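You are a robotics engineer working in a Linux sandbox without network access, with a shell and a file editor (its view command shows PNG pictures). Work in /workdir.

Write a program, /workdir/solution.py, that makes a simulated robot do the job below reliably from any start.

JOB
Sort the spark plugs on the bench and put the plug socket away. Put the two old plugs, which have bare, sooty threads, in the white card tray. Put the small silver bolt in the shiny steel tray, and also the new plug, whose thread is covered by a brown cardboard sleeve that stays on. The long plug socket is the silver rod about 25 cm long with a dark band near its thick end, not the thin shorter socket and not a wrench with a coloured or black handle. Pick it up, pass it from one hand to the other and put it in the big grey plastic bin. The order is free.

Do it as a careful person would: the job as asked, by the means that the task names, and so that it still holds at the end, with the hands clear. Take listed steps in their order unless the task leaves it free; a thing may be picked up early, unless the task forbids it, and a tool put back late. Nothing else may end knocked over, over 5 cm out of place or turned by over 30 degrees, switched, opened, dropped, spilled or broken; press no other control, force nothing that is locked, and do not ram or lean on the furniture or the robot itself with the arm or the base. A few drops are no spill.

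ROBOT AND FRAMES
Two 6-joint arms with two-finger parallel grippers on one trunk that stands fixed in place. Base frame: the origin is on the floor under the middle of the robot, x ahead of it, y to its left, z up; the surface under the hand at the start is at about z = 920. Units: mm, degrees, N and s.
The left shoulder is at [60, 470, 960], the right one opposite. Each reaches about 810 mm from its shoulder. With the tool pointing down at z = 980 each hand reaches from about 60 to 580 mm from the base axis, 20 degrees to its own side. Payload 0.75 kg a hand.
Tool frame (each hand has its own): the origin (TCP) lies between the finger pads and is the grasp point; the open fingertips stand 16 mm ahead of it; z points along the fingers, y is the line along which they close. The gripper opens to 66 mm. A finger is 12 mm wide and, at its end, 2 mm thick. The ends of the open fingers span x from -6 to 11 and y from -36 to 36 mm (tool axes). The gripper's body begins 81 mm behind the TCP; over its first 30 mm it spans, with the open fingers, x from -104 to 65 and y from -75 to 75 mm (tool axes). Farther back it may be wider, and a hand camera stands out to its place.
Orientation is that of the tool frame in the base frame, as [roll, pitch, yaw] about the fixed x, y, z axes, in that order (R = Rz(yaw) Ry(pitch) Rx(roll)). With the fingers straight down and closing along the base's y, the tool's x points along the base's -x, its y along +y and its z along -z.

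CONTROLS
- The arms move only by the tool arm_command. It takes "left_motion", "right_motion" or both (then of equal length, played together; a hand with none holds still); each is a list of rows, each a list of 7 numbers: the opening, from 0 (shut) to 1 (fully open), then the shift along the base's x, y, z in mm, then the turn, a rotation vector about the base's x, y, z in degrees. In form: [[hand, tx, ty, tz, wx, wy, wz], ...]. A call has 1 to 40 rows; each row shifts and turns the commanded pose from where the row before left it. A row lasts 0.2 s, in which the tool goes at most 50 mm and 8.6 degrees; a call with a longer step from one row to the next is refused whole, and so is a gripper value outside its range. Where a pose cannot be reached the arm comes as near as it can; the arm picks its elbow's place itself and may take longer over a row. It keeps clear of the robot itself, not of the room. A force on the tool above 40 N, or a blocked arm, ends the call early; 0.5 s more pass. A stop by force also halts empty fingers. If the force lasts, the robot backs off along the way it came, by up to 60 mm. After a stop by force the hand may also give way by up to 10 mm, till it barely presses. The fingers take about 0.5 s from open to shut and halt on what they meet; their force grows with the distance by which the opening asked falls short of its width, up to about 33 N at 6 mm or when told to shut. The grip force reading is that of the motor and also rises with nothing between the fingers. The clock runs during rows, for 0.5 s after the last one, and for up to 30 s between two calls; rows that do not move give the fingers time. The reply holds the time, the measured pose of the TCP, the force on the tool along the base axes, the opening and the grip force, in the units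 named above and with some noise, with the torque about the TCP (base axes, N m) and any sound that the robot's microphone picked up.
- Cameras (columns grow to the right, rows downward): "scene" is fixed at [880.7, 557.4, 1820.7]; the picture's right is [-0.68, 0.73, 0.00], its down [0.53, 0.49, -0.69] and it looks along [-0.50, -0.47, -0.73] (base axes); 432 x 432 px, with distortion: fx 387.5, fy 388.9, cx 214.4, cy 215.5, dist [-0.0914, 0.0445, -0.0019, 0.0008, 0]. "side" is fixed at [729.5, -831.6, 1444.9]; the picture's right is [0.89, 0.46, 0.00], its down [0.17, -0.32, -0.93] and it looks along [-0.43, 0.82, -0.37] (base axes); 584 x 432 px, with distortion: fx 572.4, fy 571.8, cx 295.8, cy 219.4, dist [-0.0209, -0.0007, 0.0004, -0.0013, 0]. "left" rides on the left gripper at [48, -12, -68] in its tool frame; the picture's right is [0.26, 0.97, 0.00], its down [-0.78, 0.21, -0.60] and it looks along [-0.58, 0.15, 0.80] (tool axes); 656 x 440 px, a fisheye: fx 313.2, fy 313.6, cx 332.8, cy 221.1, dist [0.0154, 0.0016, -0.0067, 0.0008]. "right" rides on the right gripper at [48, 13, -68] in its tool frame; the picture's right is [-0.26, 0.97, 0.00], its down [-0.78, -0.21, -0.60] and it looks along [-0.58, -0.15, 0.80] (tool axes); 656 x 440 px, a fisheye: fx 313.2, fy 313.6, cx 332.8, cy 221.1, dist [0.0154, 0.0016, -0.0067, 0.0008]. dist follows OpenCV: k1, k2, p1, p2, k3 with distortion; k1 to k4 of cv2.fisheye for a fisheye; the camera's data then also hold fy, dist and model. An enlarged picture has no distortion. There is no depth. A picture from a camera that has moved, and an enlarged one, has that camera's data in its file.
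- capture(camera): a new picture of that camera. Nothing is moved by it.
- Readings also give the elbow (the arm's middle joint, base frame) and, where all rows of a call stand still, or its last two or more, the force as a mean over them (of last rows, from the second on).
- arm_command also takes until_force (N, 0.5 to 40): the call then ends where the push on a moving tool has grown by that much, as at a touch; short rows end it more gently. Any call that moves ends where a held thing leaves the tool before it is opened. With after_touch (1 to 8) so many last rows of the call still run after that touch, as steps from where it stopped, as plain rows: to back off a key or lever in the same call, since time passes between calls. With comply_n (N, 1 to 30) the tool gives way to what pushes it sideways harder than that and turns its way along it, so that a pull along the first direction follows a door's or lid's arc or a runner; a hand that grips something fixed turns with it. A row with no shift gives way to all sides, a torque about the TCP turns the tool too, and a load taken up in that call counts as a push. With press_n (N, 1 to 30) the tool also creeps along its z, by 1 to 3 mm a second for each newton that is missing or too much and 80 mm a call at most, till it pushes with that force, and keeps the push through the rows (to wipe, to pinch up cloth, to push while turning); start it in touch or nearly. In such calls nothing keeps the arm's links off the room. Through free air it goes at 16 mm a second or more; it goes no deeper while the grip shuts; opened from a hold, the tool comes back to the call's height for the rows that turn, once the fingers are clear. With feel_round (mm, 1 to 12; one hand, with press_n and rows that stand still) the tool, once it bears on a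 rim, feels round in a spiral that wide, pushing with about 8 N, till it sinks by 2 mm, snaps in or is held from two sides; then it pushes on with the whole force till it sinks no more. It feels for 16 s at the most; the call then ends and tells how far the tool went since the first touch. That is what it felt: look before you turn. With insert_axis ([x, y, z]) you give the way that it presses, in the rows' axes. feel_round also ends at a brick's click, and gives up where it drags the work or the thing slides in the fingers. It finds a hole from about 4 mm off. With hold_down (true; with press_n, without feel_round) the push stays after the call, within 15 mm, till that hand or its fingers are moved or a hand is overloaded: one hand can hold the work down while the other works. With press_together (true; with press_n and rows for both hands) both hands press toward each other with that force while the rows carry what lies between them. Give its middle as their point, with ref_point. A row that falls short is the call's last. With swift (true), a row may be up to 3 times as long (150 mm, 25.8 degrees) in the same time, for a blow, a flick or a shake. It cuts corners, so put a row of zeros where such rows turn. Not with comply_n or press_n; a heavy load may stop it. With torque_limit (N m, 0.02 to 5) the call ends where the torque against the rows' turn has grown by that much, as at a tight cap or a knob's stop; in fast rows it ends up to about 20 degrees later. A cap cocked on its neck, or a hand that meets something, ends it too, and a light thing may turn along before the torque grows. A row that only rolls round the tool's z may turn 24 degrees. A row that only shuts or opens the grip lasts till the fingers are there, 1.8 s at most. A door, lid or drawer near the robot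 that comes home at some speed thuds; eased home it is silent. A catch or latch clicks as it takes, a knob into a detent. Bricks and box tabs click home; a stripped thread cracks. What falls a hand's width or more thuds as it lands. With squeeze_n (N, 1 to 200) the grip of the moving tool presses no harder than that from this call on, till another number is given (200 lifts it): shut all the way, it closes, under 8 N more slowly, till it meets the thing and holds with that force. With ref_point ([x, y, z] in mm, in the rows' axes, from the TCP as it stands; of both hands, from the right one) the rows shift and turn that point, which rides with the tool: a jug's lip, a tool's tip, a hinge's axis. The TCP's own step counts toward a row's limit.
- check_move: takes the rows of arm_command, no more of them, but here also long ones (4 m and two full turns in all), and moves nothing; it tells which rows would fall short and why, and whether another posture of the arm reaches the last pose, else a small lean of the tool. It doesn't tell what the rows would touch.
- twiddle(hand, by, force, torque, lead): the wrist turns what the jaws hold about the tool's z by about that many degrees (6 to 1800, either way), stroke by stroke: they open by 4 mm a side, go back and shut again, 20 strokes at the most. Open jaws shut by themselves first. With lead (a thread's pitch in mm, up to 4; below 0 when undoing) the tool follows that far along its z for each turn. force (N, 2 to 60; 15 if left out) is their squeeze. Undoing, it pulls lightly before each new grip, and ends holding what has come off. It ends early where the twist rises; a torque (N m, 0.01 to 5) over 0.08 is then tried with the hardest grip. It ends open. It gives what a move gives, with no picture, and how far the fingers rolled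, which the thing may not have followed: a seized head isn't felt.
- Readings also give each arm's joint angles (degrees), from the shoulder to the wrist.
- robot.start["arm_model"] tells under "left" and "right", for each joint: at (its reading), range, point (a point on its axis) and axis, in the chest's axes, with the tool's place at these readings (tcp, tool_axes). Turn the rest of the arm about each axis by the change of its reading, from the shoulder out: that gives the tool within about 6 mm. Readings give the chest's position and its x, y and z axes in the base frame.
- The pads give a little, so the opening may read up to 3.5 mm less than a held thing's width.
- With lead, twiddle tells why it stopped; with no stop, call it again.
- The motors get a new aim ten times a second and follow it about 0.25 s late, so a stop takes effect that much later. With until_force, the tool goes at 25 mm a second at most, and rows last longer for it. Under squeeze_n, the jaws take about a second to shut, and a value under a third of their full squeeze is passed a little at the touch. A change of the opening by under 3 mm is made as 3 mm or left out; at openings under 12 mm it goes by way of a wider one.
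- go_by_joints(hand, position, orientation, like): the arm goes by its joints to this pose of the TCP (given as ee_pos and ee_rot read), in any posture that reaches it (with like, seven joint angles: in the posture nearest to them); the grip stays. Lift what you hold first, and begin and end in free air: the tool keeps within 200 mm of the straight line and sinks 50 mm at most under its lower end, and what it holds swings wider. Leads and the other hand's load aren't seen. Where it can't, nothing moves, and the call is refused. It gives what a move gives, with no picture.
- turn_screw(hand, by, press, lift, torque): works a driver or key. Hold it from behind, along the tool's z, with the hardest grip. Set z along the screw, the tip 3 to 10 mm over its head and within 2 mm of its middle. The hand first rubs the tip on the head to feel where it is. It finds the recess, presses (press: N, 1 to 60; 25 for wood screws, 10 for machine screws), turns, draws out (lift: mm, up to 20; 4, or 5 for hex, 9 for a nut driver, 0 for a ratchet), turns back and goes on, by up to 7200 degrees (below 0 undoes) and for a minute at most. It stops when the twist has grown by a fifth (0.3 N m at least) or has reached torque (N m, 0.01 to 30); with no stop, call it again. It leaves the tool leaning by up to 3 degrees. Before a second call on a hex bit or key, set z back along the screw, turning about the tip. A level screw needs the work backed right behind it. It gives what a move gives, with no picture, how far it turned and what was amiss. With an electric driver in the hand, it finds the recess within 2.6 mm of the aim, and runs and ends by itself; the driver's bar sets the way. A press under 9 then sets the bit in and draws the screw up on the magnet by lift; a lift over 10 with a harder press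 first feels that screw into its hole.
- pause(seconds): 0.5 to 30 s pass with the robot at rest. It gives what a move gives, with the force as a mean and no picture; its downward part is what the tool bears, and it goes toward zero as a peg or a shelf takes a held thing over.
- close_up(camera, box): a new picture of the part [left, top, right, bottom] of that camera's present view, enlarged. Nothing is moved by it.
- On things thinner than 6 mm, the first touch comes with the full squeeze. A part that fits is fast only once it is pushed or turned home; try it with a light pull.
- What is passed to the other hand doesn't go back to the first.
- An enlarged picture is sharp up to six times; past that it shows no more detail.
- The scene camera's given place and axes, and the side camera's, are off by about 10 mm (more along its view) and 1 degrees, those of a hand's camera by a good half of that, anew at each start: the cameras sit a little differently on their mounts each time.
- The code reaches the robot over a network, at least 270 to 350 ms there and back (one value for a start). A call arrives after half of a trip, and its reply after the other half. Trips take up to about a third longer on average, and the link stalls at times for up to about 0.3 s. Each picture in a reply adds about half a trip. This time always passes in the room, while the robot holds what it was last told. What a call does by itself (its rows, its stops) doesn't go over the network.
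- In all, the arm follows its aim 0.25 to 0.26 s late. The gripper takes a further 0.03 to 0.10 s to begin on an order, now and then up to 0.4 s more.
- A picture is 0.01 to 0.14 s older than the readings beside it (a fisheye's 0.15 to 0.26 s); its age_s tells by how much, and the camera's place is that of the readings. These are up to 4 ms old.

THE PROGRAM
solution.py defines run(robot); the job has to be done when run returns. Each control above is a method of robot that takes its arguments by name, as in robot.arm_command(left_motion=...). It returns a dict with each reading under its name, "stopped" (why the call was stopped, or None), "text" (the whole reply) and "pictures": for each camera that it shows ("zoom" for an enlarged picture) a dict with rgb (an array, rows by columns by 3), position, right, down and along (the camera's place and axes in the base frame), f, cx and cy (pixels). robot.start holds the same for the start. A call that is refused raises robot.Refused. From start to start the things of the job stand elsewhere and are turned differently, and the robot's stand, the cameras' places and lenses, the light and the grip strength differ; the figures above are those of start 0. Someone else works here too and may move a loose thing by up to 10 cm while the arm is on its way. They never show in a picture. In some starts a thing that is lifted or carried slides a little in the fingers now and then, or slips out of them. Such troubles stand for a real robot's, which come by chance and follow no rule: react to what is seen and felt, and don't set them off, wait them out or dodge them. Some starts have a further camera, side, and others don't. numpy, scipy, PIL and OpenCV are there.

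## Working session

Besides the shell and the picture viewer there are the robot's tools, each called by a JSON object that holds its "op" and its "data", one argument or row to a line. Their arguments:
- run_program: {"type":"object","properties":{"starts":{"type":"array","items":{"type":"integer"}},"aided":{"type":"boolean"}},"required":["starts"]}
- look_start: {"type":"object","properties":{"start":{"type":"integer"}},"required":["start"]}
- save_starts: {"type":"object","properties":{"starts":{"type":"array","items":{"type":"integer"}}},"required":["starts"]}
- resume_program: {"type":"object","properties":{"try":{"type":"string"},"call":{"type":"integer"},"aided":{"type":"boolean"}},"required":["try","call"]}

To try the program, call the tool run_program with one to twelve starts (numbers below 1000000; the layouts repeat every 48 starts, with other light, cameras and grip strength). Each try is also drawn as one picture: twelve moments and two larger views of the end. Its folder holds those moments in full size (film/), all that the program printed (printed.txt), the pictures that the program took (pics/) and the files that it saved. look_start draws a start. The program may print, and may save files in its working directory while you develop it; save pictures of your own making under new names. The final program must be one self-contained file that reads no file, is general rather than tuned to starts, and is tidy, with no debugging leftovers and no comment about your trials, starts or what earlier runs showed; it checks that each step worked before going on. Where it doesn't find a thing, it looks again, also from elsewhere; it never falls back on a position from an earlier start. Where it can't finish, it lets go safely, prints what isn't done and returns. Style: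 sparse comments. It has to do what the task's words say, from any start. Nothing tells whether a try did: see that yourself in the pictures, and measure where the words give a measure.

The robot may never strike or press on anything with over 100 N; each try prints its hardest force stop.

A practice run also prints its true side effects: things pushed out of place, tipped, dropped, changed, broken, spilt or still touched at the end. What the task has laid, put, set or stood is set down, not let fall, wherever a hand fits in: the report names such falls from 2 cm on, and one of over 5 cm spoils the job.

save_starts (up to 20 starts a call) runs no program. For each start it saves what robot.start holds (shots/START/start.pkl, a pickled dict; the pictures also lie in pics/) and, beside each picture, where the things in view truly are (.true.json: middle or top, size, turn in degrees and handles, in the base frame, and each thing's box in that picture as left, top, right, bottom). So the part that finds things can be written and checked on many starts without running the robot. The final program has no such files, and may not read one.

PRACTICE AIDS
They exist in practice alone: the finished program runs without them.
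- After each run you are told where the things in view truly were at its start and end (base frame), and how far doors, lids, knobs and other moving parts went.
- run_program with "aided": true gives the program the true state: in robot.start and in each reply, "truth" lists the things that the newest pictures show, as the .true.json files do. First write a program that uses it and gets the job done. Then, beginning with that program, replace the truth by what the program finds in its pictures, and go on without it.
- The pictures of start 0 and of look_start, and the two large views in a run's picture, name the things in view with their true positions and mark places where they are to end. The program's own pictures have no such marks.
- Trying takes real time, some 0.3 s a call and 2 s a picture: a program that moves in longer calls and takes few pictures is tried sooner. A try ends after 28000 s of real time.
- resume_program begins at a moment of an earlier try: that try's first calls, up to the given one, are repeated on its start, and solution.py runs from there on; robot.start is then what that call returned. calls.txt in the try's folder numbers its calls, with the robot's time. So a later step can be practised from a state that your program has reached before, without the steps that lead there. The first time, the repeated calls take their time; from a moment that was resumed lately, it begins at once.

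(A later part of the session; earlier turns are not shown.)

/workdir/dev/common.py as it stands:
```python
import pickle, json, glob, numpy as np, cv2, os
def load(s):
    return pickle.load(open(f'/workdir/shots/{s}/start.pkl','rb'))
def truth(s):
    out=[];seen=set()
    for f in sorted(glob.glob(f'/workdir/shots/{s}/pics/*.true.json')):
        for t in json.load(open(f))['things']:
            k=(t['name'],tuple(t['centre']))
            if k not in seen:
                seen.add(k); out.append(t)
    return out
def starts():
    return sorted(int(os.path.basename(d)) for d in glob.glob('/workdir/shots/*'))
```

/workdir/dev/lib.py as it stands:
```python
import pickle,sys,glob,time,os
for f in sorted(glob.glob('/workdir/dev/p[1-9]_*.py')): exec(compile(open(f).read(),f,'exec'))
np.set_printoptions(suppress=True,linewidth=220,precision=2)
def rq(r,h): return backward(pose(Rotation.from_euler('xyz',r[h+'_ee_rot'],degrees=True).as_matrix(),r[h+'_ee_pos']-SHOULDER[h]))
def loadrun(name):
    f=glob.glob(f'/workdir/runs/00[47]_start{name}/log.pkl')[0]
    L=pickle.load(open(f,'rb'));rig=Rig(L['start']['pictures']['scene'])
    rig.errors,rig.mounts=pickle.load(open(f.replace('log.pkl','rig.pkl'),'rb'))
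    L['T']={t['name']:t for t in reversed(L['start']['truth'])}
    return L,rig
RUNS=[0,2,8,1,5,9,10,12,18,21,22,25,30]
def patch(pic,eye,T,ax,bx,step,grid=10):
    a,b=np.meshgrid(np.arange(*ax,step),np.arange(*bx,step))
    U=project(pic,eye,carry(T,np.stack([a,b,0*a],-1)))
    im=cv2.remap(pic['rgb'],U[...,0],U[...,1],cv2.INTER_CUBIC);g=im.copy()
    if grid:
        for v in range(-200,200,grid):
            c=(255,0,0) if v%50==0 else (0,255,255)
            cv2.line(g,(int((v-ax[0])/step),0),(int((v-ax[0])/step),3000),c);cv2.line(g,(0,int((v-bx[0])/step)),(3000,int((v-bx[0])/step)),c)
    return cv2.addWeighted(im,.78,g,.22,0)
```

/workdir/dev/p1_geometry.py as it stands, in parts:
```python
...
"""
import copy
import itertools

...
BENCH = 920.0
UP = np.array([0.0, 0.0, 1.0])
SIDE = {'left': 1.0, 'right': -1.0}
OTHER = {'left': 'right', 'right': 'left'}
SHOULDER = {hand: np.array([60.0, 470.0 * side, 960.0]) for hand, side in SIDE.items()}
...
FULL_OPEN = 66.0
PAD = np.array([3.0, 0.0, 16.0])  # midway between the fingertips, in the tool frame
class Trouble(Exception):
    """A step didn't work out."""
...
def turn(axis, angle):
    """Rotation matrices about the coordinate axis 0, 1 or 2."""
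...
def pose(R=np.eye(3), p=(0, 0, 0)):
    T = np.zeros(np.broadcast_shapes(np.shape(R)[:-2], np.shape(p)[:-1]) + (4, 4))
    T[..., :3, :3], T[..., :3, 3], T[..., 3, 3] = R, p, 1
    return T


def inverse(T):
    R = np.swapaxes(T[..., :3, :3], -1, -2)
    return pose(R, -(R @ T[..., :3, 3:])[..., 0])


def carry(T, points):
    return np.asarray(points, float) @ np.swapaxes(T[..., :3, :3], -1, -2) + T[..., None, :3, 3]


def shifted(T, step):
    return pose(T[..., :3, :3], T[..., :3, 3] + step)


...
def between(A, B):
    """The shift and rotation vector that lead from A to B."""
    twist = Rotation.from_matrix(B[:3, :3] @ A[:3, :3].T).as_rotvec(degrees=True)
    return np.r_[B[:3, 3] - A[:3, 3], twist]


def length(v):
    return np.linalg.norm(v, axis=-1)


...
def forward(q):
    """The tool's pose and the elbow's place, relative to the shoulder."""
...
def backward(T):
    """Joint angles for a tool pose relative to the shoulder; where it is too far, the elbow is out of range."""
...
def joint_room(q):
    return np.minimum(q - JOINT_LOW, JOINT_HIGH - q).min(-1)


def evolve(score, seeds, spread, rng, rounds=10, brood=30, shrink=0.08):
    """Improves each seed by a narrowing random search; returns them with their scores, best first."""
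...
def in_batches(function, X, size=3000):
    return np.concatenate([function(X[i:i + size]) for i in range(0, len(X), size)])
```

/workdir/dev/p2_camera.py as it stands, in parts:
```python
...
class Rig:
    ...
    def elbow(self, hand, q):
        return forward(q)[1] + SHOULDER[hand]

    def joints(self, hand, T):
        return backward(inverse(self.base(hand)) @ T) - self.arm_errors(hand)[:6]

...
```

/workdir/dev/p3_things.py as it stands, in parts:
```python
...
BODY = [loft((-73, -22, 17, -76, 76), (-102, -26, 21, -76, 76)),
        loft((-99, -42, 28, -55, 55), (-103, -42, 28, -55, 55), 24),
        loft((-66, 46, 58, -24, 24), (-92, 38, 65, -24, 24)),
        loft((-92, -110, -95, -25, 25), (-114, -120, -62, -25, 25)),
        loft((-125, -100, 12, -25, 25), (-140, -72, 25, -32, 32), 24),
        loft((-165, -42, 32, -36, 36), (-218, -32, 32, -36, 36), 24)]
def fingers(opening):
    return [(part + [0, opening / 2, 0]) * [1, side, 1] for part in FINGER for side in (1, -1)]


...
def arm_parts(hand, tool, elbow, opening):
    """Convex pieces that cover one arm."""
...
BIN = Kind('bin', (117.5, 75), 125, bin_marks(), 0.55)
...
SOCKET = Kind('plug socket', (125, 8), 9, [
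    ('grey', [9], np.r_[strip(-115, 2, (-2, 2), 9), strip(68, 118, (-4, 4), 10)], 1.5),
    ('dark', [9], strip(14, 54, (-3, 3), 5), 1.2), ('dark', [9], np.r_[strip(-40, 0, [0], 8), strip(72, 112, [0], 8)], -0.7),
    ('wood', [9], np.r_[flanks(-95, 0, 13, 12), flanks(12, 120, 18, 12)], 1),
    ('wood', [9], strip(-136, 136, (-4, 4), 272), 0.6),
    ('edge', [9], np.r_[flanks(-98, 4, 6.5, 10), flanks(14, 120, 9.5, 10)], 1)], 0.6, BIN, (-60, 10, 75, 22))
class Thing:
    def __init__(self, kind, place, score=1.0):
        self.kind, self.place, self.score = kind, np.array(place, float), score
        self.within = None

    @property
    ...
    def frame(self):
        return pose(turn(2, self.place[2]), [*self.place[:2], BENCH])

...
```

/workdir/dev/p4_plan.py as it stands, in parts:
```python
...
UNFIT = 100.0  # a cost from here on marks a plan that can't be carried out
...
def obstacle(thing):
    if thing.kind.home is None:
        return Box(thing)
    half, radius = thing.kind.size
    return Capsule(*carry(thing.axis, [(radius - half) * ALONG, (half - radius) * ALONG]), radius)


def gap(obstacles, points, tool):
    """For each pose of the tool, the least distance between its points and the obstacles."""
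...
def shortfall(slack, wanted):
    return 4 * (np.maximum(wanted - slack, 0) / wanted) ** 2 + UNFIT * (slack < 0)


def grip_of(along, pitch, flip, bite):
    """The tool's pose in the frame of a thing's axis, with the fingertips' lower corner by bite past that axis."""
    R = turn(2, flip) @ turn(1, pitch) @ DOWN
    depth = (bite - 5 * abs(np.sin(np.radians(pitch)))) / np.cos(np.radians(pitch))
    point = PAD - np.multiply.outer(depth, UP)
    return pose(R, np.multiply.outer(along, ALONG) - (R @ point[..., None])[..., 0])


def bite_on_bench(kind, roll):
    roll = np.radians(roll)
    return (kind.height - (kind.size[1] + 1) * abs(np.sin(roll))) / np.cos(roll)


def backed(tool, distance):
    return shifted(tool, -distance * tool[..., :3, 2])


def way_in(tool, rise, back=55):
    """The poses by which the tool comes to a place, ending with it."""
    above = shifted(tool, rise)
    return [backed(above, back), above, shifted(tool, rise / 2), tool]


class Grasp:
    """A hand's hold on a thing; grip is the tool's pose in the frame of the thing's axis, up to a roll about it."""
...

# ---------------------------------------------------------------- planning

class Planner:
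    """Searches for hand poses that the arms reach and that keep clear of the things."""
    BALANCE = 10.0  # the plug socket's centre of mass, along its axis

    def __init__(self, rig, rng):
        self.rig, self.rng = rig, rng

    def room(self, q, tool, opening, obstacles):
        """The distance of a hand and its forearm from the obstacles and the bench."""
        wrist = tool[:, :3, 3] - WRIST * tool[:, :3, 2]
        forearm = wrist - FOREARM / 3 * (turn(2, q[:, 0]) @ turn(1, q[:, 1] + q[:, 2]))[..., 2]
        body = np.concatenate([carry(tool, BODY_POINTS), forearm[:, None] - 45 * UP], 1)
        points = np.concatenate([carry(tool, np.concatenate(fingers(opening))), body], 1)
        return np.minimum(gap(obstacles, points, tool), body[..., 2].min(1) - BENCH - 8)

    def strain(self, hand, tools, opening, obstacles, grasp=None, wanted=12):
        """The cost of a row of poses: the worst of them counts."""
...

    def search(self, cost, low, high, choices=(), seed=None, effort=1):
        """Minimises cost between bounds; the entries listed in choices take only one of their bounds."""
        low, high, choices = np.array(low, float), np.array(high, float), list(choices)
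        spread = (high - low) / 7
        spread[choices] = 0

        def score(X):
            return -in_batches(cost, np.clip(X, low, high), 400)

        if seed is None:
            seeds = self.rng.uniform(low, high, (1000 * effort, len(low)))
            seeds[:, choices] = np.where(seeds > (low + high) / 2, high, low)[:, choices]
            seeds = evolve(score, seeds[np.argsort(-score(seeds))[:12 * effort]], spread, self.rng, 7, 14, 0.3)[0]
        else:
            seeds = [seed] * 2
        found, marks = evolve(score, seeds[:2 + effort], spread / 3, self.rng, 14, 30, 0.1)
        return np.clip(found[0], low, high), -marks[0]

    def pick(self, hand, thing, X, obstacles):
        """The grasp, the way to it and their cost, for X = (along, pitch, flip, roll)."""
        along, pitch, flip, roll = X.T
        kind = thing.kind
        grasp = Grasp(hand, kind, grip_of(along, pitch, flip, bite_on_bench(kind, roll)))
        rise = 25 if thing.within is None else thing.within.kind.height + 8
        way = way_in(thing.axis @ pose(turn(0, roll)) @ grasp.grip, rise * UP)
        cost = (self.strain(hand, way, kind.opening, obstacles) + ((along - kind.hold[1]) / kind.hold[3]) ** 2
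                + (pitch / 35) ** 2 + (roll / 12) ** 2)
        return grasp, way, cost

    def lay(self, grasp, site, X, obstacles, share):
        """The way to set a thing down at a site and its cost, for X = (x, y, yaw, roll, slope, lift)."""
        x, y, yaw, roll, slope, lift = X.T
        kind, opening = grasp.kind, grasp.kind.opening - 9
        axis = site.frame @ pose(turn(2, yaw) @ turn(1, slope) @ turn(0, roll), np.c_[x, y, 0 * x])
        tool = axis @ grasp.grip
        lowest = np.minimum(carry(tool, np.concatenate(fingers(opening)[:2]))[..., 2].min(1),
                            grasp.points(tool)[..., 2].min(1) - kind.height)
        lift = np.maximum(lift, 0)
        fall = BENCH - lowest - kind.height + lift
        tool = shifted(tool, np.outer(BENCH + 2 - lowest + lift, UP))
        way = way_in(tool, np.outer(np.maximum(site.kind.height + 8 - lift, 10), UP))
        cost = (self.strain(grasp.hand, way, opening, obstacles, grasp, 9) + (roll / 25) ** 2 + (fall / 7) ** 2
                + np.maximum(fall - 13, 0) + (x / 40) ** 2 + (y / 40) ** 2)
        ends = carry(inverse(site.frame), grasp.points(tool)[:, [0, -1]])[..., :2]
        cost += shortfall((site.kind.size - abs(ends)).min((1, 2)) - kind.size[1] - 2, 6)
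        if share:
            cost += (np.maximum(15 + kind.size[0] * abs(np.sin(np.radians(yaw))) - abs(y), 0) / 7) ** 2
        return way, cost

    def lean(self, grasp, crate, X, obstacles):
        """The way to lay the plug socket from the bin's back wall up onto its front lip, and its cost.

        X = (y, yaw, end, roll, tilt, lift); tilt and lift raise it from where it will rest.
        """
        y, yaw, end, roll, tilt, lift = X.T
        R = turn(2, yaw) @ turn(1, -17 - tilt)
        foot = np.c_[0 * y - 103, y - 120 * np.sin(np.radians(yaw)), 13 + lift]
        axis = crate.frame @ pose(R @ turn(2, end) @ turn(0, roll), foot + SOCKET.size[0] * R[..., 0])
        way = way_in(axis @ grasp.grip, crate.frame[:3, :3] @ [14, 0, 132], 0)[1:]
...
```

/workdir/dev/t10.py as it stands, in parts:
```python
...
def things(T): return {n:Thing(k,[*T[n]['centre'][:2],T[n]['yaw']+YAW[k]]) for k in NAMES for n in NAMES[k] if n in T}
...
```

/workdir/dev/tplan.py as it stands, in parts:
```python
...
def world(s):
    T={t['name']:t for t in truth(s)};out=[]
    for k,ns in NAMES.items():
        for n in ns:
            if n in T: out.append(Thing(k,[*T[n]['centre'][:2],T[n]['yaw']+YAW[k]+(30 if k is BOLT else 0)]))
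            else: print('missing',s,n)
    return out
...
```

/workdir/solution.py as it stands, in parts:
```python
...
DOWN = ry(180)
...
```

```bash
cd /workdir/dev; cat > p5_arm.py <<'E'

# ---------------------------------------------------------------- moving

def steps_between(A, B, stride, angle):
    change = between(A, B)
    return int(np.ceil(max(length(change[:3]) / stride, length(change[3:]) / angle, 1e-3)))


def along_path(corners, stride):
    """Joint angles along straight legs between corners, at most about a stride apart at the tool."""
    path = []
    for a, b in zip(corners, corners[1:]):
        tools = forward(np.linspace(a, b, 9))[0]
        longest = max(length(np.diff(tools[:, :3, 3], axis=0)).max() * 8 / stride, length(b - a) / 7, 1e-3)
        path += list(np.linspace(a, b, int(np.ceil(longest)) + 1)[1:])
    return path


class Arm:
    """One arm. Each joint rests short of its aim by a lag that depends on the way it came; the lags are learned."""

    def __init__(self, robot, hand, rig):
        self.robot, self.hand, self.rig = robot, hand, rig
        self.read(robot.start)
        self.aim, self.opening, self.grasp = self.q, self.width, None
        self.lag_rising = np.array([-0.2, -0.5, 0.3, -0.1, -0.6, -0.2])
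        self.lag_falling = np.array([0.2, 0.9, 1.3, 0.2, -0.2, 0.2])

    def read(self, reply):
        R = Rotation.from_euler('xyz', reply[f'{self.hand}_ee_rot'], degrees=True).as_matrix()
        self.q = backward(pose(R, reply[f'{self.hand}_ee_pos'] - SHOULDER[self.hand]))
        self.width = reply[f'{self.hand}_grip_width']

    @property
    def tool(self):
        return self.rig.tool(self.hand, self.q)

    def parts(self):
        return arm_parts(self.hand, self.tool, self.rig.elbow(self.hand, self.q), self.width)

    def send(self, aims):
        rows, last = [], forward(self.aim)[0]
        for aim in aims:
            T = forward(aim)[0]
            count = steps_between(last, T, 48, 8.3)
            rows += [[float(np.clip(self.opening / FULL_OPEN, 0, 1)), *map(float, between(last, T) / count)]] * count
            last = T
        for i in range(0, len(rows), 40):
            reply = self.robot.arm_command(**{f'{self.hand}_motion': rows[i:i + 40]})
            self.read(reply)
            if reply['stopped']:
                self.aim = self.q
                raise Stopped(f'the {self.hand} arm was stopped: {reply["stopped"]}')
        self.aim = aims[-1]

    def follow(self, corners, stride=40, free=True):
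        """Goes through these joint angles; only a move that ends in free air tells about the lags."""
        at, aim, way, aims = self.q, self.aim, np.zeros(6), []
        for q in along_path([self.q, *corners], stride):
            moves = abs(q - at) > 0.06
            way, at = np.where(moves, np.sign(q - at), way), np.where(moves, q, at)
            aim = np.where(moves, q - np.where(way > 0, self.lag_rising, self.lag_falling), aim)
            aims.append(aim)
        self.send(aims + [aim])
        if free:
            lag = self.q - self.aim
            self.lag_rising = np.where(way > 0, lag, np.minimum(self.lag_rising, lag))
            self.lag_falling = np.where(way < 0, lag, np.maximum(self.lag_falling, lag))

    def miss(self, T):
        return (carry(self.tool, [PAD]) - carry(T, [PAD]))[0]

    def slide(self, tools, stride=20, free=True):
        self.follow([self.rig.joints(self.hand, T) for T in tools], stride, free)

    def home_in(self, T, tolerance=1.2):
        for _ in range(4):
            if length(self.miss(T)) > tolerance:
                self.slide([T])

    def set_opening(self, opening):
        self.opening = opening
        self.send([self.aim] * 3)
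E
sed -i 's/^    """A step didn.t work out."""/&\n\n\nclass Stopped(Trouble):\n    """A move ended early."""/' p1_geometry.py
cat > x1.py <<'E'

def run(robot):
    np.set_printoptions(suppress=True,linewidth=220,precision=1)
    rig=Rig(robot.start['pictures']['scene']);arms={h:Arm(robot,h,rig) for h in SIDE};a=arms['left'];rng=np.random.default_rng(0)
    def tl(p,tilt=0,hd=-30): return pose(turn(2,hd)@turn(1,-tilt)@DOWN,p)
    for T in (tl([330,400,1080]),tl([480,200,1060],25),tl([400,150,1080],10),tl([600,150,1040],45),tl([330,400,1060])):
        a.slide([T],40);o=[a.miss(T)]
        for k in range(2): a.slide([T]);o.append(a.miss(T))
        T=shifted(T,[0,0,-30]);a.slide([T]);o.append(a.miss(T));a.slide([T]);o.append(a.miss(T))
        T=shifted(T,[0,0,-15]);a.slide([T]);o.append(a.miss(T))
        T=shifted(T,[0,0,45]);a.slide([T]);o.append(a.miss(T))
        print(*o,a.lag_rising,a.lag_falling)
    a.slide([tl([335,400,985])]);print(a.tool[:3,3],forward(a.aim)[0][:3,3]+SHOULDER['left'])
    z=[1,0,0,0,0,0,0]
    r=robot.arm_command(left_motion=[[1,0,0,-8,0,0,0]]*15);print(r['stopped'],r['left_ee_pos'],r['left_ft_force'],r['text'][:0])
    r=robot.arm_command(left_motion=[z]*3);print(r['stopped'],r['left_ee_pos'],r['left_ft_force'])
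    r=robot.arm_command(left_motion=[[1,0,0,20,0,0,0]]*3+[z]);print(r['stopped'],r['left_ee_pos'],r['left_ft_force'])
    r=robot.go_by_joints(hand='left',position=[335,400,1050],orientation=[180,0,150],like=r['left_joint angles']);print(r['stopped'],r['left_ee_pos'],r['left_ee_rot'],r['time'])
    r=robot.arm_command(left_motion=[z]*3);print(r['stopped'],r['left_ee_pos'],r['left_ft_force'])
    a.read(r);a.aim=backward(pose(Rotation.from_euler('xyz',[180,0,150],degrees=True).as_matrix(),[335,400,1050]-SHOULDER['left']))
    b=arms['right']
    L=pose(turn(0,-65)@DOWN,[445,60,1130]);R=pose(turn(0,65)@DOWN,[395,60,1130])
    a.slide([tl([400,300,1150]),L],40);b.slide([tl([400,-200,1200],0,30),backed(R,90)],40);a.home_in(L)
    for d in (60,30,0,-8):
        b.slide([backed(R,d)]);print(d,b.miss(backed(R,d)),b.q)
    b.slide([backed(R,90)])
E
cat > build.sh <<'E'
#!/bin/bash
cd /workdir/dev; cat p[1-8]_*.py "$@" > ../solution.py; python3 -m py_compile ../solution.py && wc -l ../solution.py
E
chmod +x build.sh; ./build.sh x1.py
```

```text
974 ../solution.py
```

{"op": "run_program", "data": {
  "starts": [0],
  "aided": true
}}

```text
start 0: the program ran to its end; ended at 97 s after 54 calls; force stops 1, the hardest at 47 N; side effects: none; picture: runs/008_start0/film.png
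truly, at the start (base frame, mm): old number 1 spark plug middle [365.0, 101.0, 927.0], turned -90.0 degrees; white card tray middle [554.0, 67.0, 935.0], turned -85.0 degrees; old number 2 spark plug middle [385.0, 31.0, 927.0], turned -90.0 degrees; coil bolt middle [415.0, 184.0, 925.0], turned -90.0 degrees; steel parts tray middle [558.0, 302.0, 932.0], turned -96.0 degrees; new spark plug middle [365.0, 252.0, 927.0], turned -87.0 degrees; long spark plug socket middle [429.0, 425.0, 929.0], turned 0.0 degrees; parts bin middle [429.0, -225.0, 982.0], turned 174.0 degrees; cardboard plug sleeve middle [397.0, 251.0, 929.0], turned -87.0 degrees; number 2 plug box middle [610.0, -470.0, 932.0], turned 80.0 degrees; end flap middle [621.0, -408.0, 947.0], turned to 100.0 degrees (shut 0.0, open 170.0); cardboard plug sleeve middle [614.0, -304.0, 927.0], turned -150.0 degrees; end flap middle [669.0, -403.0, 953.0], turned to 130.0 degrees (shut 0.0, open 170.0); cardboard plug sleeve middle [573.0, -230.0, 927.0], turned -80.0 degrees
truly, at the end (base frame, mm): old number 1 spark plug middle [365.0, 101.0, 927.0], turned -90.0 degrees; white card tray middle [547.0, -25.0, 935.0], turned -84.0 degrees; old number 2 spark plug middle [385.0, 31.0, 927.0], turned -90.0 degrees; coil bolt middle [415.0, 184.0, 925.0], turned -90.0 degrees; steel parts tray middle [558.0, 302.0, 932.0], turned -96.0 degrees; new spark plug middle [365.0, 252.0, 927.0], turned -87.0 degrees; long spark plug socket middle [429.0, 425.0, 929.0], turned 0.0 degrees; parts bin middle [429.0, -225.0, 982.0], turned 174.0 degrees; vice screw bar middle [218.0, -1100.0, 966.0], turned to 0.0 degrees (shut 0.0, open 200.0); vice jaw middle [293.0, -1100.0, 990.0], slid to 0.0 (shut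 0.0, open 80.0); cardboard plug sleeve middle [397.0, 251.0, 929.0], turned -87.0 degrees; cardboard plug sleeve middle [573.0, -230.0, 927.0], turned -80.0 degrees; ignition coil middle [807.0, 189.0, 932.0], turned -82.0 degrees
truly, parts that move: end flap turns from 0 (shut) to 170 (open) degrees: 100 at the start, 100 to 100 on the way, 100 at the end; end flap turns from 0 (shut) to 170 (open) degrees: 130 at the start, 130 to 130 on the way, 130 at the end; end flap turns from 0 (shut) to 170 (open) degrees: 100 at the start, 100 to 100 on the way, 100 at the end; vice screw bar turns from 0 (shut) to 200 (open) degrees: 0 at the start, 0 to 0 on the way, 0 at the end; vice jaw slides from 0 (shut) to 80 (open) mm: 0 at the start, 0 to 0 on the way, 0 at the end
[-0.4  0.9  3.5] [-0.4 -0.8  0.2] [ 0.8  1.6 -1. ] [1.  0.6 0.2] [ 0.2 -0.  -0.8] [-0.3  0.2  2.3] [-0.4 -0.8  1.7] [ 0.2 -0.9 -0.4 -0.4 -0.   0.1] [0.5 0.9 0.8 0.2 0.8 0.2]
[-1.1 -4.2 -5.3] [ 0.5 -3.   2.6] [-0.7  0.4 -5.7] [ 0.9  0.4 -3.5] [ 0.1  1.  -3.9] [ 0.  -0.5  0.9] [-0.5 -2.2 -3.7] [-0.3 -0.2 -0.1 -0.1 -0.4 -0.2] [ 0.1  2.2  0.9 -0.  -0.1  0.2]
[ 0.3  1.3 -1.2] [-0.2  0.2  0.3] [2.2 0.3 0.3] [-2.7  0.2  0.3] [-0.2 -1.   0.4] [-2.1  0.8 -3.4] [ 1.4 -0.1 -0.9] [-0.2 -0.4  0.8 -0.1 -0.6 -0.3] [-0.1  2.   1.4  0.4 -0.6 -0.2]
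[0.5 2.  0.2] [ 1.9  1.9 -1.2] [-0.8 -0.1 -3.5] [ 0.9 -0.7  0.2] [-0.  -1.2 -4.7] [-1.7 -0.   0.7] [0.5 1.3 3.2] [-0.1 -0.4  1.   0.2 -0.3 -0.2] [ 0.3  2.3  1.2  0.3 -0.3 -0.2]
[ 2.  -2.3 12.4] [-1.3  0.8  2.3] [-1.3  0.8 -0.2] [ 0.3  0.5 -0.7] [ 0.1 -0.8 -1.4] [0.6 0.5 0.2] [1.8 1.2 2.7] [-0.1 -0.5 -0.3 -0.4 -0.1  0.2] [ 0.5  0.8  0.9 -0.1  0.4  0.6]
[333.  400.8 984.5] [334.8 399.2 980.8]
stopped in row 10 (left hand): the force on the tool passed its limit at 47 N (the readings are from after the stop); the commanded pose is now the measured one [334.2, 400.3, 936.6] [-7.5, 0.7, -1.4] 
None [334.4, 400.6, 936.8] [-6.8, 1.6, -2.2]
None [333.8, 401.2, 987.0] [0.7, -0.5, -10.3]
None [334.7, 400.8, 1036.8] [-179.6, -2.2, 150.5] 63.7
None [335.1, 400.3, 1038.0] [1.8, -0.5, -7.3]
60 [  20.4 -286.1   11.8] [ 24.7  22.3  36.1  12.2 125.4  20.8]
30 [-224.3 -634.7  -35.3] [ -0.4 -17.7 119.6 -42.4 125.3  39.9]
0 [-225.6 -661.6  -23.1] [ -0.3 -17.7 120.  -42.5 125.5  40. ]
-8 [-245.6 -697.   -38.8] [ -2.6 -17.7 130.6 -50.4 120.6  39.3]
```

```bash
cd /workdir/runs/008_start0; tail -8 calls.txt | cut -c1-300; ls . film | head -30
```

```text
47 79.2 s arm_command
48 83.9 s arm_command
49 84.9 s arm_command
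50 86.0 s arm_command
51 87.5 s arm_command
52 89.0 s arm_command
53 95.8 s arm_command
54 96.9 s arm_command
.:
calls.txt
film
film.png
pics
printed.txt
solution.py

film:
00_0s.png
01_13s.png
02_18s.png
03_30s.png
04_35s.png
05_46s.png
06_52s.png
07_65s.png
08_70s.png
09_84s.png
10_89s.png
11_97s.png
```

```bash
cd /workdir/dev
cat > x1.py <<'E'

def run(robot):
    import pickle
    np.set_printoptions(suppress=True,linewidth=220,precision=1)
    rig=Rig(robot.start['pictures']['scene']);arms={h:Arm(robot,h,rig) for h in SIDE};a=arms['left'];rng=np.random.default_rng(0)
    def tl(p,tilt=0,hd=-30): return pose(turn(2,hd)@turn(1,-tilt)@DOWN,p)
    log=[]
    for T in (tl([480,300,1100],25),):
        a.slide([T],40);base=a.aim.copy()
        for j,amp in ((1,2.6),(2,2.0),(4,1.5),(0,0.8)):
            for v in np.r_[np.linspace(0,amp,7)[1:],np.linspace(amp,-amp,13)[1:]]:
                c=base.copy();c[j]+=v;a.send([c]);log.append((j,a.aim-base,a.q-base))
            base=a.aim.copy()
    pickle.dump(log,open('lag.pkl','wb'))
    b=arms['right']
    L=pose(turn(0,-65)@DOWN,[445,60,1130]);R=pose(turn(0,65)@DOWN,[395,60,1130])
    a.slide([L],40);b.slide([backed(R,90)],40);a.home_in(L)
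    orig=robot.arm_command
    for d in (60,30,0,-8):
        b.slide([backed(R,d)]);print(d,b.miss(backed(R,d)),b.q)
    r=robot.arm_command(right_motion=[[1,8,0,0,0,0,0]]*3);print(r['stopped'],r['right_ee_pos'],[l for l in r['text'].split('\n') if not l.startswith(('left_','right_','chest','time'))])
    r=robot.arm_command(right_motion=[[1,0,-40,30,0,0,0]]*9);print(r['stopped'],r['right_ee_pos'],[l for l in r['text'].split('\n') if not l.startswith(('left_','right_','chest','time'))])
E
./build.sh x1.py
```

```text
970 ../solution.py
```

{"op": "run_program", "data": {
  "starts": [0],
  "aided": true
}}

```text
start 0: the program ran to its end; ended at 103 s after 85 calls; force stops 0; side effects: none; picture: runs/009_start0/film.png
truly, at the start (base frame, mm): old number 1 spark plug middle [365.0, 101.0, 927.0], turned -90.0 degrees; white card tray middle [554.0, 67.0, 935.0], turned -85.0 degrees; old number 2 spark plug middle [385.0, 31.0, 927.0], turned -90.0 degrees; coil bolt middle [415.0, 184.0, 925.0], turned -90.0 degrees; steel parts tray middle [558.0, 302.0, 932.0], turned -96.0 degrees; new spark plug middle [365.0, 252.0, 927.0], turned -87.0 degrees; long spark plug socket middle [429.0, 425.0, 929.0], turned 0.0 degrees; parts bin middle [429.0, -225.0, 982.0], turned 174.0 degrees; cardboard plug sleeve middle [397.0, 251.0, 929.0], turned -87.0 degrees; number 2 plug box middle [610.0, -470.0, 932.0], turned 80.0 degrees; end flap middle [621.0, -408.0, 947.0], turned to 100.0 degrees (shut 0.0, open 170.0); cardboard plug sleeve middle [614.0, -304.0, 927.0], turned -150.0 degrees; end flap middle [669.0, -403.0, 953.0], turned to 130.0 degrees (shut 0.0, open 170.0); cardboard plug sleeve middle [573.0, -230.0, 927.0],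 turned -80.0 degrees
truly, at the end (base frame, mm): old number 1 spark plug middle [365.0, 101.0, 927.0], turned -90.0 degrees; white card tray middle [554.0, 67.0, 935.0], turned -85.0 degrees; old number 2 spark plug middle [385.0, 31.0, 927.0], turned -90.0 degrees; coil bolt middle [415.0, 184.0, 925.0], turned -90.0 degrees; steel parts tray middle [558.0, 302.0, 932.0], turned -96.0 degrees; new spark plug middle [365.0, 252.0, 927.0], turned -87.0 degrees; long spark plug socket middle [429.0, 425.0, 929.0], turned 0.0 degrees; parts bin middle [429.0, -225.0, 982.0], turned 174.0 degrees; cardboard plug sleeve middle [397.0, 251.0, 929.0], turned -87.0 degrees; cardboard plug sleeve middle [573.0, -230.0, 927.0], turned -80.0 degrees; ignition coil middle [807.0, 189.0, 932.0], turned -82.0 degrees; red screwdriver middle [685.0, 415.0, 933.0], turned -31.0 degrees
truly, parts that move: end flap turns from 0 (shut) to 170 (open) degrees: 100 at the start, 100 to 100 on the way, 100 at the end; end flap turns from 0 (shut) to 170 (open) degrees: 130 at the start, 130 to 130 on the way, 130 at the end; end flap turns from 0 (shut) to 170 (open) degrees: 100 at the start, 100 to 100 on the way, 100 at the end
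60 [ 0.2  0.7 -1.7] [41.3 17.4 70.6 56.9 54.4 22.4]
30 [ 0.9 -1.  -2.7] [43.7 21.4 66.8 55.2 52.5 24.1]
0 [-0.8 -0.6  0.2] [46.3 25.2 62.9 54.3 49.9 25.9]
-8 [-0.6  0.2 -0.5] [46.8 26.8 61.2 54.2 49.8 26.4]
None [413.3, 72.1, 1126.6] ["right joints allow a turn about the tool's z of: [140.0, -200.0]"]
None [421.7, -237.0, 1363.0] ['right hand out of reach, approached as far as the arm can: row 8 (row 8: the arm is stretched; short by 18.0 mm and 0.0 degrees)', "right joints allow a turn about the tool's z of: [120.0, -230.0]"]
```

```bash
cd /workdir/runs/009_start0; python3 -c "
import pickle,numpy as np
np.set_printoptions(suppress=True,linewidth=220,precision=2)
L=pickle.load(open('lag.pkl','rb'))
for j in (1,2,4,0):
    A=np.array([a for k,a,q in L if k==j]);Q=np.array([q for k,a,q in L if k==j])
    print(j,'aim',A[:,j]);print('  q  ',Q[:,j]);print('  others range',np.ptp(Q,axis=0))
    if j in(1,2):print('  wrist',Q[:,4])
"
```

```text
1 aim [ 0.43  0.87  1.3   1.73  2.17  2.6   2.17  1.73  1.3   0.87  0.43  0.   -0.43 -0.87 -1.3  -1.73 -2.17 -2.6 ]
  q   [-0.3   0.17  0.66  1.18  1.69  1.8   2.05  2.08  2.08  2.08  2.04  1.5   1.49  0.78  0.36 -0.39 -0.47 -1.36]
  others range [0.08 3.44 0.31 0.29 0.55 0.18]
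  wrist [-0.62 -0.5  -0.51 -0.39 -0.21 -0.52 -0.12 -0.09 -0.07 -0.16 -0.22 -0.4  -0.07 -0.23 -0.37 -0.56 -0.21 -0.33]
2 aim [ 0.33  0.67  1.    1.33  1.67  2.    1.67  1.33  1.    0.67  0.33  0.   -0.33 -0.67 -1.   -1.33 -1.67 -2.  ]
  q   [ 0.98  1.11  1.55  1.8   2.44  2.54  2.6   2.59  2.44  2.03  1.41  1.09  0.99  0.43  0.16 -0.22 -0.38 -0.71]
  others range [0.17 0.33 3.31 0.46 0.47 0.35]
  wrist [-0.55 -0.44 -0.5  -0.49 -0.62 -0.62 -0.65 -0.62 -0.46 -0.47 -0.41 -0.18 -0.33 -0.22 -0.32 -0.24 -0.24 -0.21]
4 aim [ 0.25  0.5   0.75  1.    1.25  1.5   1.25  1.    0.75  0.5   0.25  0.   -0.25 -0.5  -0.75 -1.   -1.25 -1.5 ]
  q   [-0.17 -0.18  0.12  0.2   0.43  1.13  1.29  1.    0.87  0.55  0.45  0.27 -0.02 -0.29 -0.7  -1.18 -1.16 -1.59]
  others range [0.23 0.19 0.64 0.4  2.88 0.25]
0 aim [ 0.13  0.27  0.4   0.53  0.67  0.8   0.67  0.53  0.4   0.27  0.13  0.   -0.13 -0.27 -0.4  -0.53 -0.67 -0.8 ]
  q   [ 0.13  0.2   0.29  0.43  0.65  0.78  0.75  0.71  0.59  0.58  0.45  0.22  0.08 -0.03 -0.03 -0.17 -0.33 -0.55]
  others range [1.33 0.18 0.17 0.54 0.22 0.35]
```

```bash
cd /workdir/dev; python3 - <<'E'
p='p4_plan.py';s=open(p).read()
s=s[:s.index("    def pick(self")]
s+='''    def pick(self, hand, thing, X, obstacles):
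        """The grasp, the way to it and their cost, for X = (along, pitch, flip, roll)."""
        along, pitch, flip, roll = X.T
        kind = thing.kind
        grasp = Grasp(hand, kind, grip_of(along, pitch, flip, bite_on_bench(kind, roll)))
        rise = 25 if thing.within is None else thing.within.kind.height + 8
        way = way_in(thing.axis @ pose(turn(0, roll)) @ grasp.grip, rise * UP)
        cost = (self.strain(hand, way, kind.opening, obstacles) + ((along - kind.hold[1]) / kind.hold[3]) ** 2
                + (pitch / 35) ** 2 + (roll / 12) ** 2)
        return grasp, way, cost

    def lay(self, grasp, site, X, obstacles):
        """The way to set a thing down at a site and its cost, for X = (x, y, yaw, roll, slope, lift)."""
        x, y, yaw, roll, slope, lift = X.T
        kind, opening, lift = grasp.kind, grasp.kind.opening - 9, np.maximum(lift, 0)
        tool = site.frame @ pose(turn(2, yaw) @ turn(1, slope) @ turn(0, roll), np.c_[x, y, 0 * x]) @ grasp.grip
        lowest = np.minimum(carry(tool, np.concatenate(fingers(opening)[:2]))[..., 2].min(1),
                            grasp.points(tool)[..., 2].min(1) - kind.height)
        fall = BENCH - lowest - kind.height + lift
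        tool = shifted(tool, np.outer(BENCH + 2 - lowest + lift, UP))
        way = way_in(tool, np.outer(np.maximum(max(site.kind.height, 20) + 9 - lift, 10), UP))
        ends = carry(inverse(site.frame), grasp.points(tool)[:, [0, -1]])[..., :2]
        cost = (self.strain(grasp.hand, way, opening, obstacles, grasp, 9) + (roll / 25) ** 2 + (fall / 7) ** 2
                + np.maximum(fall - 13, 0) + (x / 40) ** 2 + (y / 40) ** 2
                + shortfall((site.kind.size - abs(ends)).min((1, 2)) - kind.size[1] - 2, 6))
        if site.awaits > 1:
            cost += (np.maximum(15 + kind.size[0] * abs(np.sin(np.radians(yaw))) - abs(y), 0) / 7) ** 2
        return way, cost

    def lean(self, grasp, crate, X, obstacles):
        """The way to lay the plug socket from the bin's back wall up onto its front lip, and its cost.

        X = (y, yaw, end, roll, tilt, lift); tilt and lift raise it from where it will rest.
        """
        y, yaw, end, roll, tilt, lift = X.T
        tilt, lift = np.maximum(tilt, 0), np.maximum(lift, 0)
        R = turn(2, yaw) @ turn(1, -17 - tilt)
        foot = np.c_[0 * y - 102, y - 120 * np.sin(np.radians(yaw)), 13 + lift]
        axis = crate.frame @ pose(R @ turn(2, end) @ turn(0, roll), foot + SOCKET.size[0] * R[..., 0])
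        way = way_in(axis @ grasp.grip, crate.frame[:3, :3] @ [14, 0, 140], 0)
        fall = lift + 2.1 * tilt
        cost = (self.strain(grasp.hand, way[1:], SOCKET.opening, obstacles) + (fall / 6) ** 2
                + np.maximum(fall - 13, 0) + (roll / 30) ** 2 + (y / 20) ** 2 + (yaw / 8) ** 2)
        return way, cost

    def put(self, site):
        """The function that plans a thing's way into this site, with its bounds and choices."""
        if site.kind is BIN:
            return self.lean, [-25, -10, 0, -35, -3, -5], [25, 10, 180, 35, 9, 18], [2]
        x, y = site.kind.size - 15
        return self.lay, [-x, -y, -200, -50, -20, -15], [x, y, 200, 50, 20, 35], []

    def plan_put(self, grasp, site, obstacles, seed=None):
        lay, low, high, choices = self.put(site)
        X, cost = self.search(lambda X: lay(grasp, site, X, obstacles)[1], low, high, choices, seed)
        return Plan(cost, X, [tool[0] for tool in lay(grasp, site, X[None], obstacles)[0]], grasp)

    def plan_pick(self, hand, thing, site, obstacles, seed=None, reach=None):
        """Plans a grasp; with a site, one that also suits setting the thing down there."""
        reach = reach or thing.kind.hold[0:3:2]
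        lay, low, high, choices = self.put(site) if site else (None, [], [], [])

        def cost(X):
            grasp, _, total = self.pick(hand, thing, X[:, :4], obstacles)
            return total + (lay(grasp, site, X[:, 4:], obstacles)[1] if site else 0)

        X, total = self.search(cost, [reach[0], -50, 0, -35, *low], [reach[1], 40, 180, 35, *high],
                               [2, *(4 + i for i in choices)], seed)
        grasp, way, _ = self.pick(hand, thing, X[None, :4], obstacles)
        return Plan(total, X, [tool[0] for tool in way], Grasp(hand, thing.kind, grasp.grip[0]))

    def plan_taking(self, hand, crate, obstacles, reach, flip):
        """Plans the receiving hand's grasp on the plug socket so that it suits the bin."""
        _, low, high, _ = self.put(crate)

        def grasp(X):
            return Grasp(hand, SOCKET, grip_of(X[..., 0], X[..., 1], flip + 0 * X[..., 0], 11))

        def cost(X):
            return (self.lean(grasp(X), crate, X[:, 2:], obstacles)[1] + (X[:, 1] / 35) ** 2
                    + ((X[:, 0] - SOCKET.hold[1]) / SOCKET.hold[3]) ** 2)

        X, total = self.search(cost, [reach[0], -45, *low], [reach[1], 45, *high], [4])
        return Plan(total, X, None, grasp(X))

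    def plan_meeting(self, giving, taking, obstacles):
        """Plans the handover; its way holds the giving and the receiving hand's pose."""
        skin = np.concatenate(fingers(SOCKET.opening) + fingers(FULL_OPEN) + BODY)
        angles = np.arange(0, 361, 10)
        berth = cKDTree(carry(giving.grip, skin)).query(carry(pose(turn(0, angles)) @ taking.grip, skin))[0].min(1)
        berth -= 10 + np.maximum(80 - np.minimum(angles, 360 - angles), 0)

        def poses(X):
            axis = pose(turn(2, X[..., 3]) @ turn(1, X[..., 4]) @ turn(0, X[..., 5]), X[..., :3])
            return axis @ giving.grip, axis @ pose(turn(0, X[..., 6])) @ taking.grip

        def cost(X):
            giver, taker = poses(X)
            rod = giving.points(giver)
            return (self.strain(giving.hand, [giver, backed(giver, 70)], FULL_OPEN, obstacles, wanted=25)
                    + self.strain(taking.hand, [taker, backed(taker, 70)], FULL_OPEN, obstacles, wanted=25)
                    + shortfall(np.minimum(gap(obstacles, rod, giver), rod[..., 2].min(1) - BENCH - 30) - 15, 25)
                    + shortfall(np.interp(X[:, 6], angles, berth), 18)
                    + ((X[:, 2] - BENCH) / 110) ** 2 + (X[:, 4] / 12) ** 2 + ((X[:, 0] - 450) / 90) ** 2)

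        X, total = self.search(cost, [360, -200, BENCH + 70, -200, -20, -80, 80], [520, 200, BENCH + 260, 200, 20, 80, 280])
        return Plan(total, X, poses(X), taking)

    def plan_pass(self, hand, rod, crate, obstacles):
        """Plans how this hand picks the plug socket up and how the other takes it; returns both plans."""
        options = []
        for reach, flip in itertools.product(((-60, -15), (35, 75)), (0, 180)):
            options.append(self.plan_taking(OTHER[hand], crate, obstacles, reach, flip))
        best = None
        for taking in sorted(options, key=lambda plan: plan.cost):
            if best and best[0] < taking.cost + 6:
                break
            along = taking.X[0]
            giving = self.plan_pick(hand, rod, None, obstacles, reach=(35, 75) if along < 0 else (-60, -15))
            cost = taking.cost + giving.cost
            if cost < UNFIT:
                cost += self.plan_meeting(giving.grasp, taking.grasp, obstacles).cost
            if best is None or cost < best[0]:
                best = cost, giving, taking
        return best

    def route(self, hand, start, goal, opening, obstacles, grasp):
        """Corners of a way through free air between two sets of joint angles."""
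        shares = np.linspace(0, 1, 21)[:, None]
        bends = np.stack([np.interp(shares[:, 0], [0, 0.2, 0.8, 1], peak) for peak in np.eye(4)[1:3]], 1)
        straight = start + shares * (goal - start)

        def slack(Q):
            tool = self.rig.tool(hand, Q)
            points = np.concatenate([carry(tool, [PAD])] + ([grasp.points(tool)] if grasp else []), 1)
            least = np.minimum(self.room(Q, tool, opening, obstacles), gap(obstacles, points, tool) - 8)
            return np.min([least, points[..., 2].min(1) - BENCH - 25, points[..., 0].min(1) - 120], 0), tool[:, :3, 3]

        ends, tips = slack(np.array([start, goal]))

        def cost(X):
            Q = straight + bends @ X.reshape(-1, 2, 6)
            least, tip = (a.reshape(len(X), len(shares), -1) for a in slack(Q.reshape(-1, 6)))
            wanted = np.minimum((ends - 3 + 0.2 * length(tip - tips)).min(-1), 28)
            return (np.maximum(wanted - least[..., 0], 0).max(1) + np.maximum(2 - joint_room(Q[:, [4, 16]]), 0).sum(1)
                    + length(X) / 40)

        X = np.zeros(12)
        if cost(X[None])[0] > 0:
            seeds = np.outer([0, 8, 16, 28], np.tile([0, -1, -0.3, 0, 0.6, 0], 2))
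            spread = np.tile([6, 10, 10, 6, 10, 8], 2)
            found, marks = evolve(lambda X: -in_batches(cost, X, 30), seeds, spread, self.rng, 9, 16, 0.15)
            X = found[0]
            if marks[0] < -22:
                raise Trouble(f'no free way for the {hand} arm')
        return [*(straight + bends @ X.reshape(2, 6))[[4, 16]], goal]
'''
s=s.replace('''# ---------------------------------------------------------------- planning

class Planner:
    """Searches for hand poses that the arms reach and that keep clear of the things."""
    BALANCE = 10.0  # the plug socket's centre of mass, along its axis
''','''# ---------------------------------------------------------------- planning

Plan = collections.namedtuple('Plan', 'cost X way grasp')


class Planner:
    """Searches for hand poses that the arms reach and that keep clear of the things."""
''')
s=s.replace("seed=None, effort=1):","seed=None):")
s=s.replace("""        if seed is None:
            seeds = self.rng.uniform(low, high, (1000 * effort, len(low)))
            seeds[:, choices] = np.where(seeds > (low + high) / 2, high, low)[:, choices]
            seeds = evolve(score, seeds[np.argsort(-score(seeds))[:12 * effort]], spread, self.rng, 7, 14, 0.3)[0]
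        else:
            seeds = [seed] * 2
        found, marks = evolve(score, seeds[:2 + effort], spread / 3, self.rng, 14, 30, 0.1)
        return np.clip(found[0], low, high), -marks[0]
""","""        if seed is not None:
            seed = np.array([seed])
            found, marks = evolve(score, seed, spread / 5, self.rng, 8, 30, 0.2)
            return np.clip(found[0], low, high), -marks[0]
        best = np.zeros((0, len(low)))
        for effort in (1, 4):
            seeds = self.rng.uniform(low, high, (1000 * effort, len(low)))
            seeds[:, choices] = np.where(seeds > (low + high) / 2, high, low)[:, choices]
            seeds = evolve(score, seeds[np.argsort(-score(seeds))[:12 * effort]], spread, self.rng, 7, 14, 0.3)[0]
            best, marks = evolve(score, np.r_[best[:1], seeds[:2 + effort]], spread / 3, self.rng, 14, 30, 0.1)
            if not 5 < -marks[0] < 2.5 * UNFIT:
                break
        return np.clip(best[0], low, high), -marks[0]
""").replace("""            seed = np.array([seed])
            found, marks = evolve(score, seed,""","""            found, marks = evolve(score, [seed],""")
open(p,'w').write(s)
p='p1_geometry.py';s=open(p).read()
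s=s.replace("import copy\n","import collections\nimport copy\n")
open(p,'w').write(s)
p='p3_things.py';s=open(p).read()
s=s.replace("        self.within = None\n","        self.within, self.awaits = None, 0\n")
open(p,'w').write(s)
E
cat > tp3.py <<'E'
exec(open('tplan.py').read().split("if __name__")[0])
for s in map(int,sys.argv[1:]):
    W=world(s);P=Planner(Rig(load(s)['pictures']['scene']),np.random.default_rng(0));t0=time.time()
    rod=next(u for u in W if u.kind is SOCKET);crate=next(u for u in W if u.kind is BIN);obs=[obstacle(u) for u in W if u.kind.home is None]
    c,g,t=P.plan_pass('left',rod,crate,obs);m=P.plan_meeting(g.grasp,t.grasp,obs)
    print(s,'%.1f'%c,'give %.1f'%g.cost,g.X.astype(int),'take %.1f'%t.cost,t.X.astype(int),'meet %.1f'%m.cost,m.X.astype(int),'%.0fs'%(time.time()-t0),flush=True)
E
export OMP_NUM_THREADS=1 OPENBLAS_NUM_THREADS=1; python3 tp3.py $(seq 0 19) > a.txt & python3 tp3.py $(seq 20 39) > b.txt; wait; cat a.txt b.txt | tr -s ' '
```

```text
0 3.5 give 1.3 [-15 0 180 0] take 1.4 [35 9 0 0 0 0 0 0] meet 0.9 [ 429 114 1006 -200 0 72 229] 2s
1 3.6 give 1.3 [-15 0 180 0] take 1.4 [35 9 0 0 0 0 0 -5] meet 0.8 [ 419 151 1006 147 0 70 216] 2s
2 3.7 give 1.3 [-15 0 180 0] take 1.8 [35 22 2 0 0 0 -3 0] meet 0.7 [ 447 29 1003 -200 0 74 214] 2s
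3 4.6 give 1.3 [-15 0 180 0] take 2.6 [35 30 2 0 0 0 0 3] meet 0.7 [ 450 193 990 -184 0 41 259] 3s
4 4.4 give 1.3 [-15 0 180 0] take 1.6 [35 3 0 0 0 0 1 0] meet 0.9 [ 416 194 1013 144 1 67 214] 2s
5 3.5 give 1.3 [-15 0 180 0] take 1.4 [35 9 -1 0 0 0 0 0] meet 0.8 [ 439 173 1014 -185 1 78 219] 2s
6 4.5 give 1.5 [-15 1 0 -4] take 1.8 [35 2 9 0 0 0 1 -1] meet 1.3 [ 400 200 1023 146 0 79 193] 2s
7 3.4 give 1.3 [-15 0 180 0] take 1.4 [35 9 0 0 0 0 0 0] meet 0.7 [ 422 166 1004 149 0 68 217] 2s
8 4.5 give 1.3 [-15 0 0 0] take 1.4 [35 9 0 0 0 0 0 -1] meet 1.4 [ 404 200 1009 145 -2 76 204] 2s
9 4.1 give 1.3 [-15 0 180 0] take 1.8 [35 2 -5 1 0 0 1 -1] meet 1.2 [ 429 148 1034 143 0 80 213] 2s
10 8.3 give 1.4 [-15 4 0 -2] take 3.6 [ 35 -11 -13 3 0 -3 2 -5] meet 3.6 [ 471 150 1091 -16 -4 -80 150] 2s
11 5.5 give 2.7 [-15 6 180 -7] take 1.9 [35 0 1 0 0 0 -2 2] meet 0.8 [ 443 175 1017 158 0 80 216] 2s
12 3.4 give 1.3 [-15 0 180 0] take 1.4 [35 11 0 0 0 0 -1 0] meet 0.6 [455 161 993 150 0 68 225] 2s
13 3.7 give 1.3 [-15 0 180 0] take 1.4 [35 9 0 0 0 0 0 -1] meet 0.8 [ 439 68 1012 148 0 67 213] 2s
14 4.4 give 1.3 [-15 0 180 0] take 2.0 [35 0 3 0 0 0 1 -3] meet 1.1 [ 398 90 1016 136 0 68 209] 2s
15 4.4 give 1.3 [-15 0 0 0] take 1.4 [35 9 0 0 0 0 0 0] meet 1.9 [ 412 79 1041 -5 0 -80 153] 2s
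16 3.7 give 1.5 [-15 5 180 -4] take 1.4 [35 9 0 0 0 0 0 0] meet 0.7 [ 446 126 1010 -186 0 65 232] 2s
17 3.4 give 1.3 [-15 0 180 0] take 1.4 [35 9 0 0 0 0 0 0] meet 0.7 [428 79 999 145 1 71 219] 2s
18 3.5 give 1.3 [-15 0 180 0] take 1.4 [35 10 0 0 0 0 0 0] meet 0.7 [ 433 196 1011 148 0 73 209] 2s
19 3.7 give 1.3 [-15 0 0 0] take 1.4 [35 9 0 0 0 0 0 -5] meet 1.3 [ 433 45 1028 -39 3 -79 164] 2s
20 4.2 give 1.3 [-15 0 0 0] take 1.4 [35 11 0 0 0 0 0 0] meet 1.4 [ 436 198 1012 176 -1 80 211] 2s
21 3.4 give 1.3 [-15 0 180 0] take 1.4 [35 9 0 0 0 0 0 -5] meet 0.6 [428 157 993 142 0 67 224] 2s
22 8.0 give 4.0 [-15 -16 180 -9] take 2.7 [35 -5 11 0 0 1 -2 4] meet 1.3 [ 459 163 1030 -193 0 80 189] 2s
23 4.5 give 1.3 [-15 0 0 0] take 1.4 [35 10 0 0 0 0 -1 -3] meet 2.3 [ 381 165 1015 -22 -3 -75 143] 2s
24 6.7 give 1.3 [-15 0 180 0] take 3.9 [ 35 -13 19 -2 0 7 1 0] meet 1.4 [ 421 200 1039 -28 -1 -80 173] 3s
25 4.6 give 1.3 [-15 0 180 0] take 2.2 [35 -1 0 -1 0 0 2 0] meet 1.0 [ 442 200 1019 -197 -1 73 216] 2s
26 5.2 give 1.3 [-15 0 180 0] take 3.0 [ 35 -7 -13 3 0 -3 1 0] meet 0.9 [ 425 108 1013 -200 0 79 199] 2s
27 3.3 give 1.3 [-15 0 180 0] take 1.4 [ 35 -11 0 0 0 0 -1 0] meet 0.7 [ 438 138 1004 200 0 74 218] 2s
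28 4.7 give 1.3 [-15 1 0 0] take 1.4 [35 9 0 0 0 0 0 -1] meet 1.2 [ 420 155 1025 151 0 80 191] 2s
29 5.1 give 1.3 [-15 0 180 0] take 2.6 [35 -4 16 0 0 3 1 0] meet 1.2 [ 409 200 1017 -200 0 80 212] 2s
30 4.7 give 1.4 [-15 11 0 -1] take 1.4 [35 9 0 0 0 0 0 0] meet 1.9 [ 449 58 1050 200 -1 80 181] 2s
31 3.6 give 1.3 [-15 0 180 0] take 1.4 [35 9 0 0 0 0 -1 0] meet 0.8 [ 431 200 1017 151 0 80 204] 2s
32 3.5 give 1.3 [-15 0 180 0] take 1.4 [35 12 0 0 0 0 0 0] meet 1.1 [ 399 200 1012 178 0 78 218] 2s
33 3.7 give 1.3 [-15 0 180 0] take 1.4 [35 8 0 0 0 0 -3 0] meet 1.0 [ 432 167 1029 147 0 80 207] 2s
34 6.5 give 1.3 [-15 0 0 0] take 2.8 [35 31 -8 -2 0 0 0 2] meet 2.1 [ 431 197 992 -167 1 33 280] 2s
35 3.5 give 1.3 [-15 0 180 0] take 1.4 [35 9 0 0 0 0 0 -4] meet 0.7 [ 437 76 1009 148 0 73 209] 2s
36 3.6 give 1.4 [-15 4 180 -2] take 1.6 [35 4 -2 -2 0 0 0 1] meet 0.6 [ 436 138 1000 169 2 72 225] 2s
37 3.4 give 1.3 [-15 0 180 0] take 1.4 [35 7 -2 0 0 0 0 -5] meet 0.7 [ 424 79 1000 141 0 72 216] 2s
38 5.6 give 1.3 [-15 0 180 0] take 2.9 [ 35 -6 -16 3 0 -4 0 1] meet 1.5 [ 437 180 1042 158 0 80 210] 2s
39 5.0 give 1.3 [-15 0 180 0] take 2.9 [ 35 -6 -17 -2 0 -4 0 3] meet 0.8 [ 451 124 1013 -12 0 -80 159] 2s
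```

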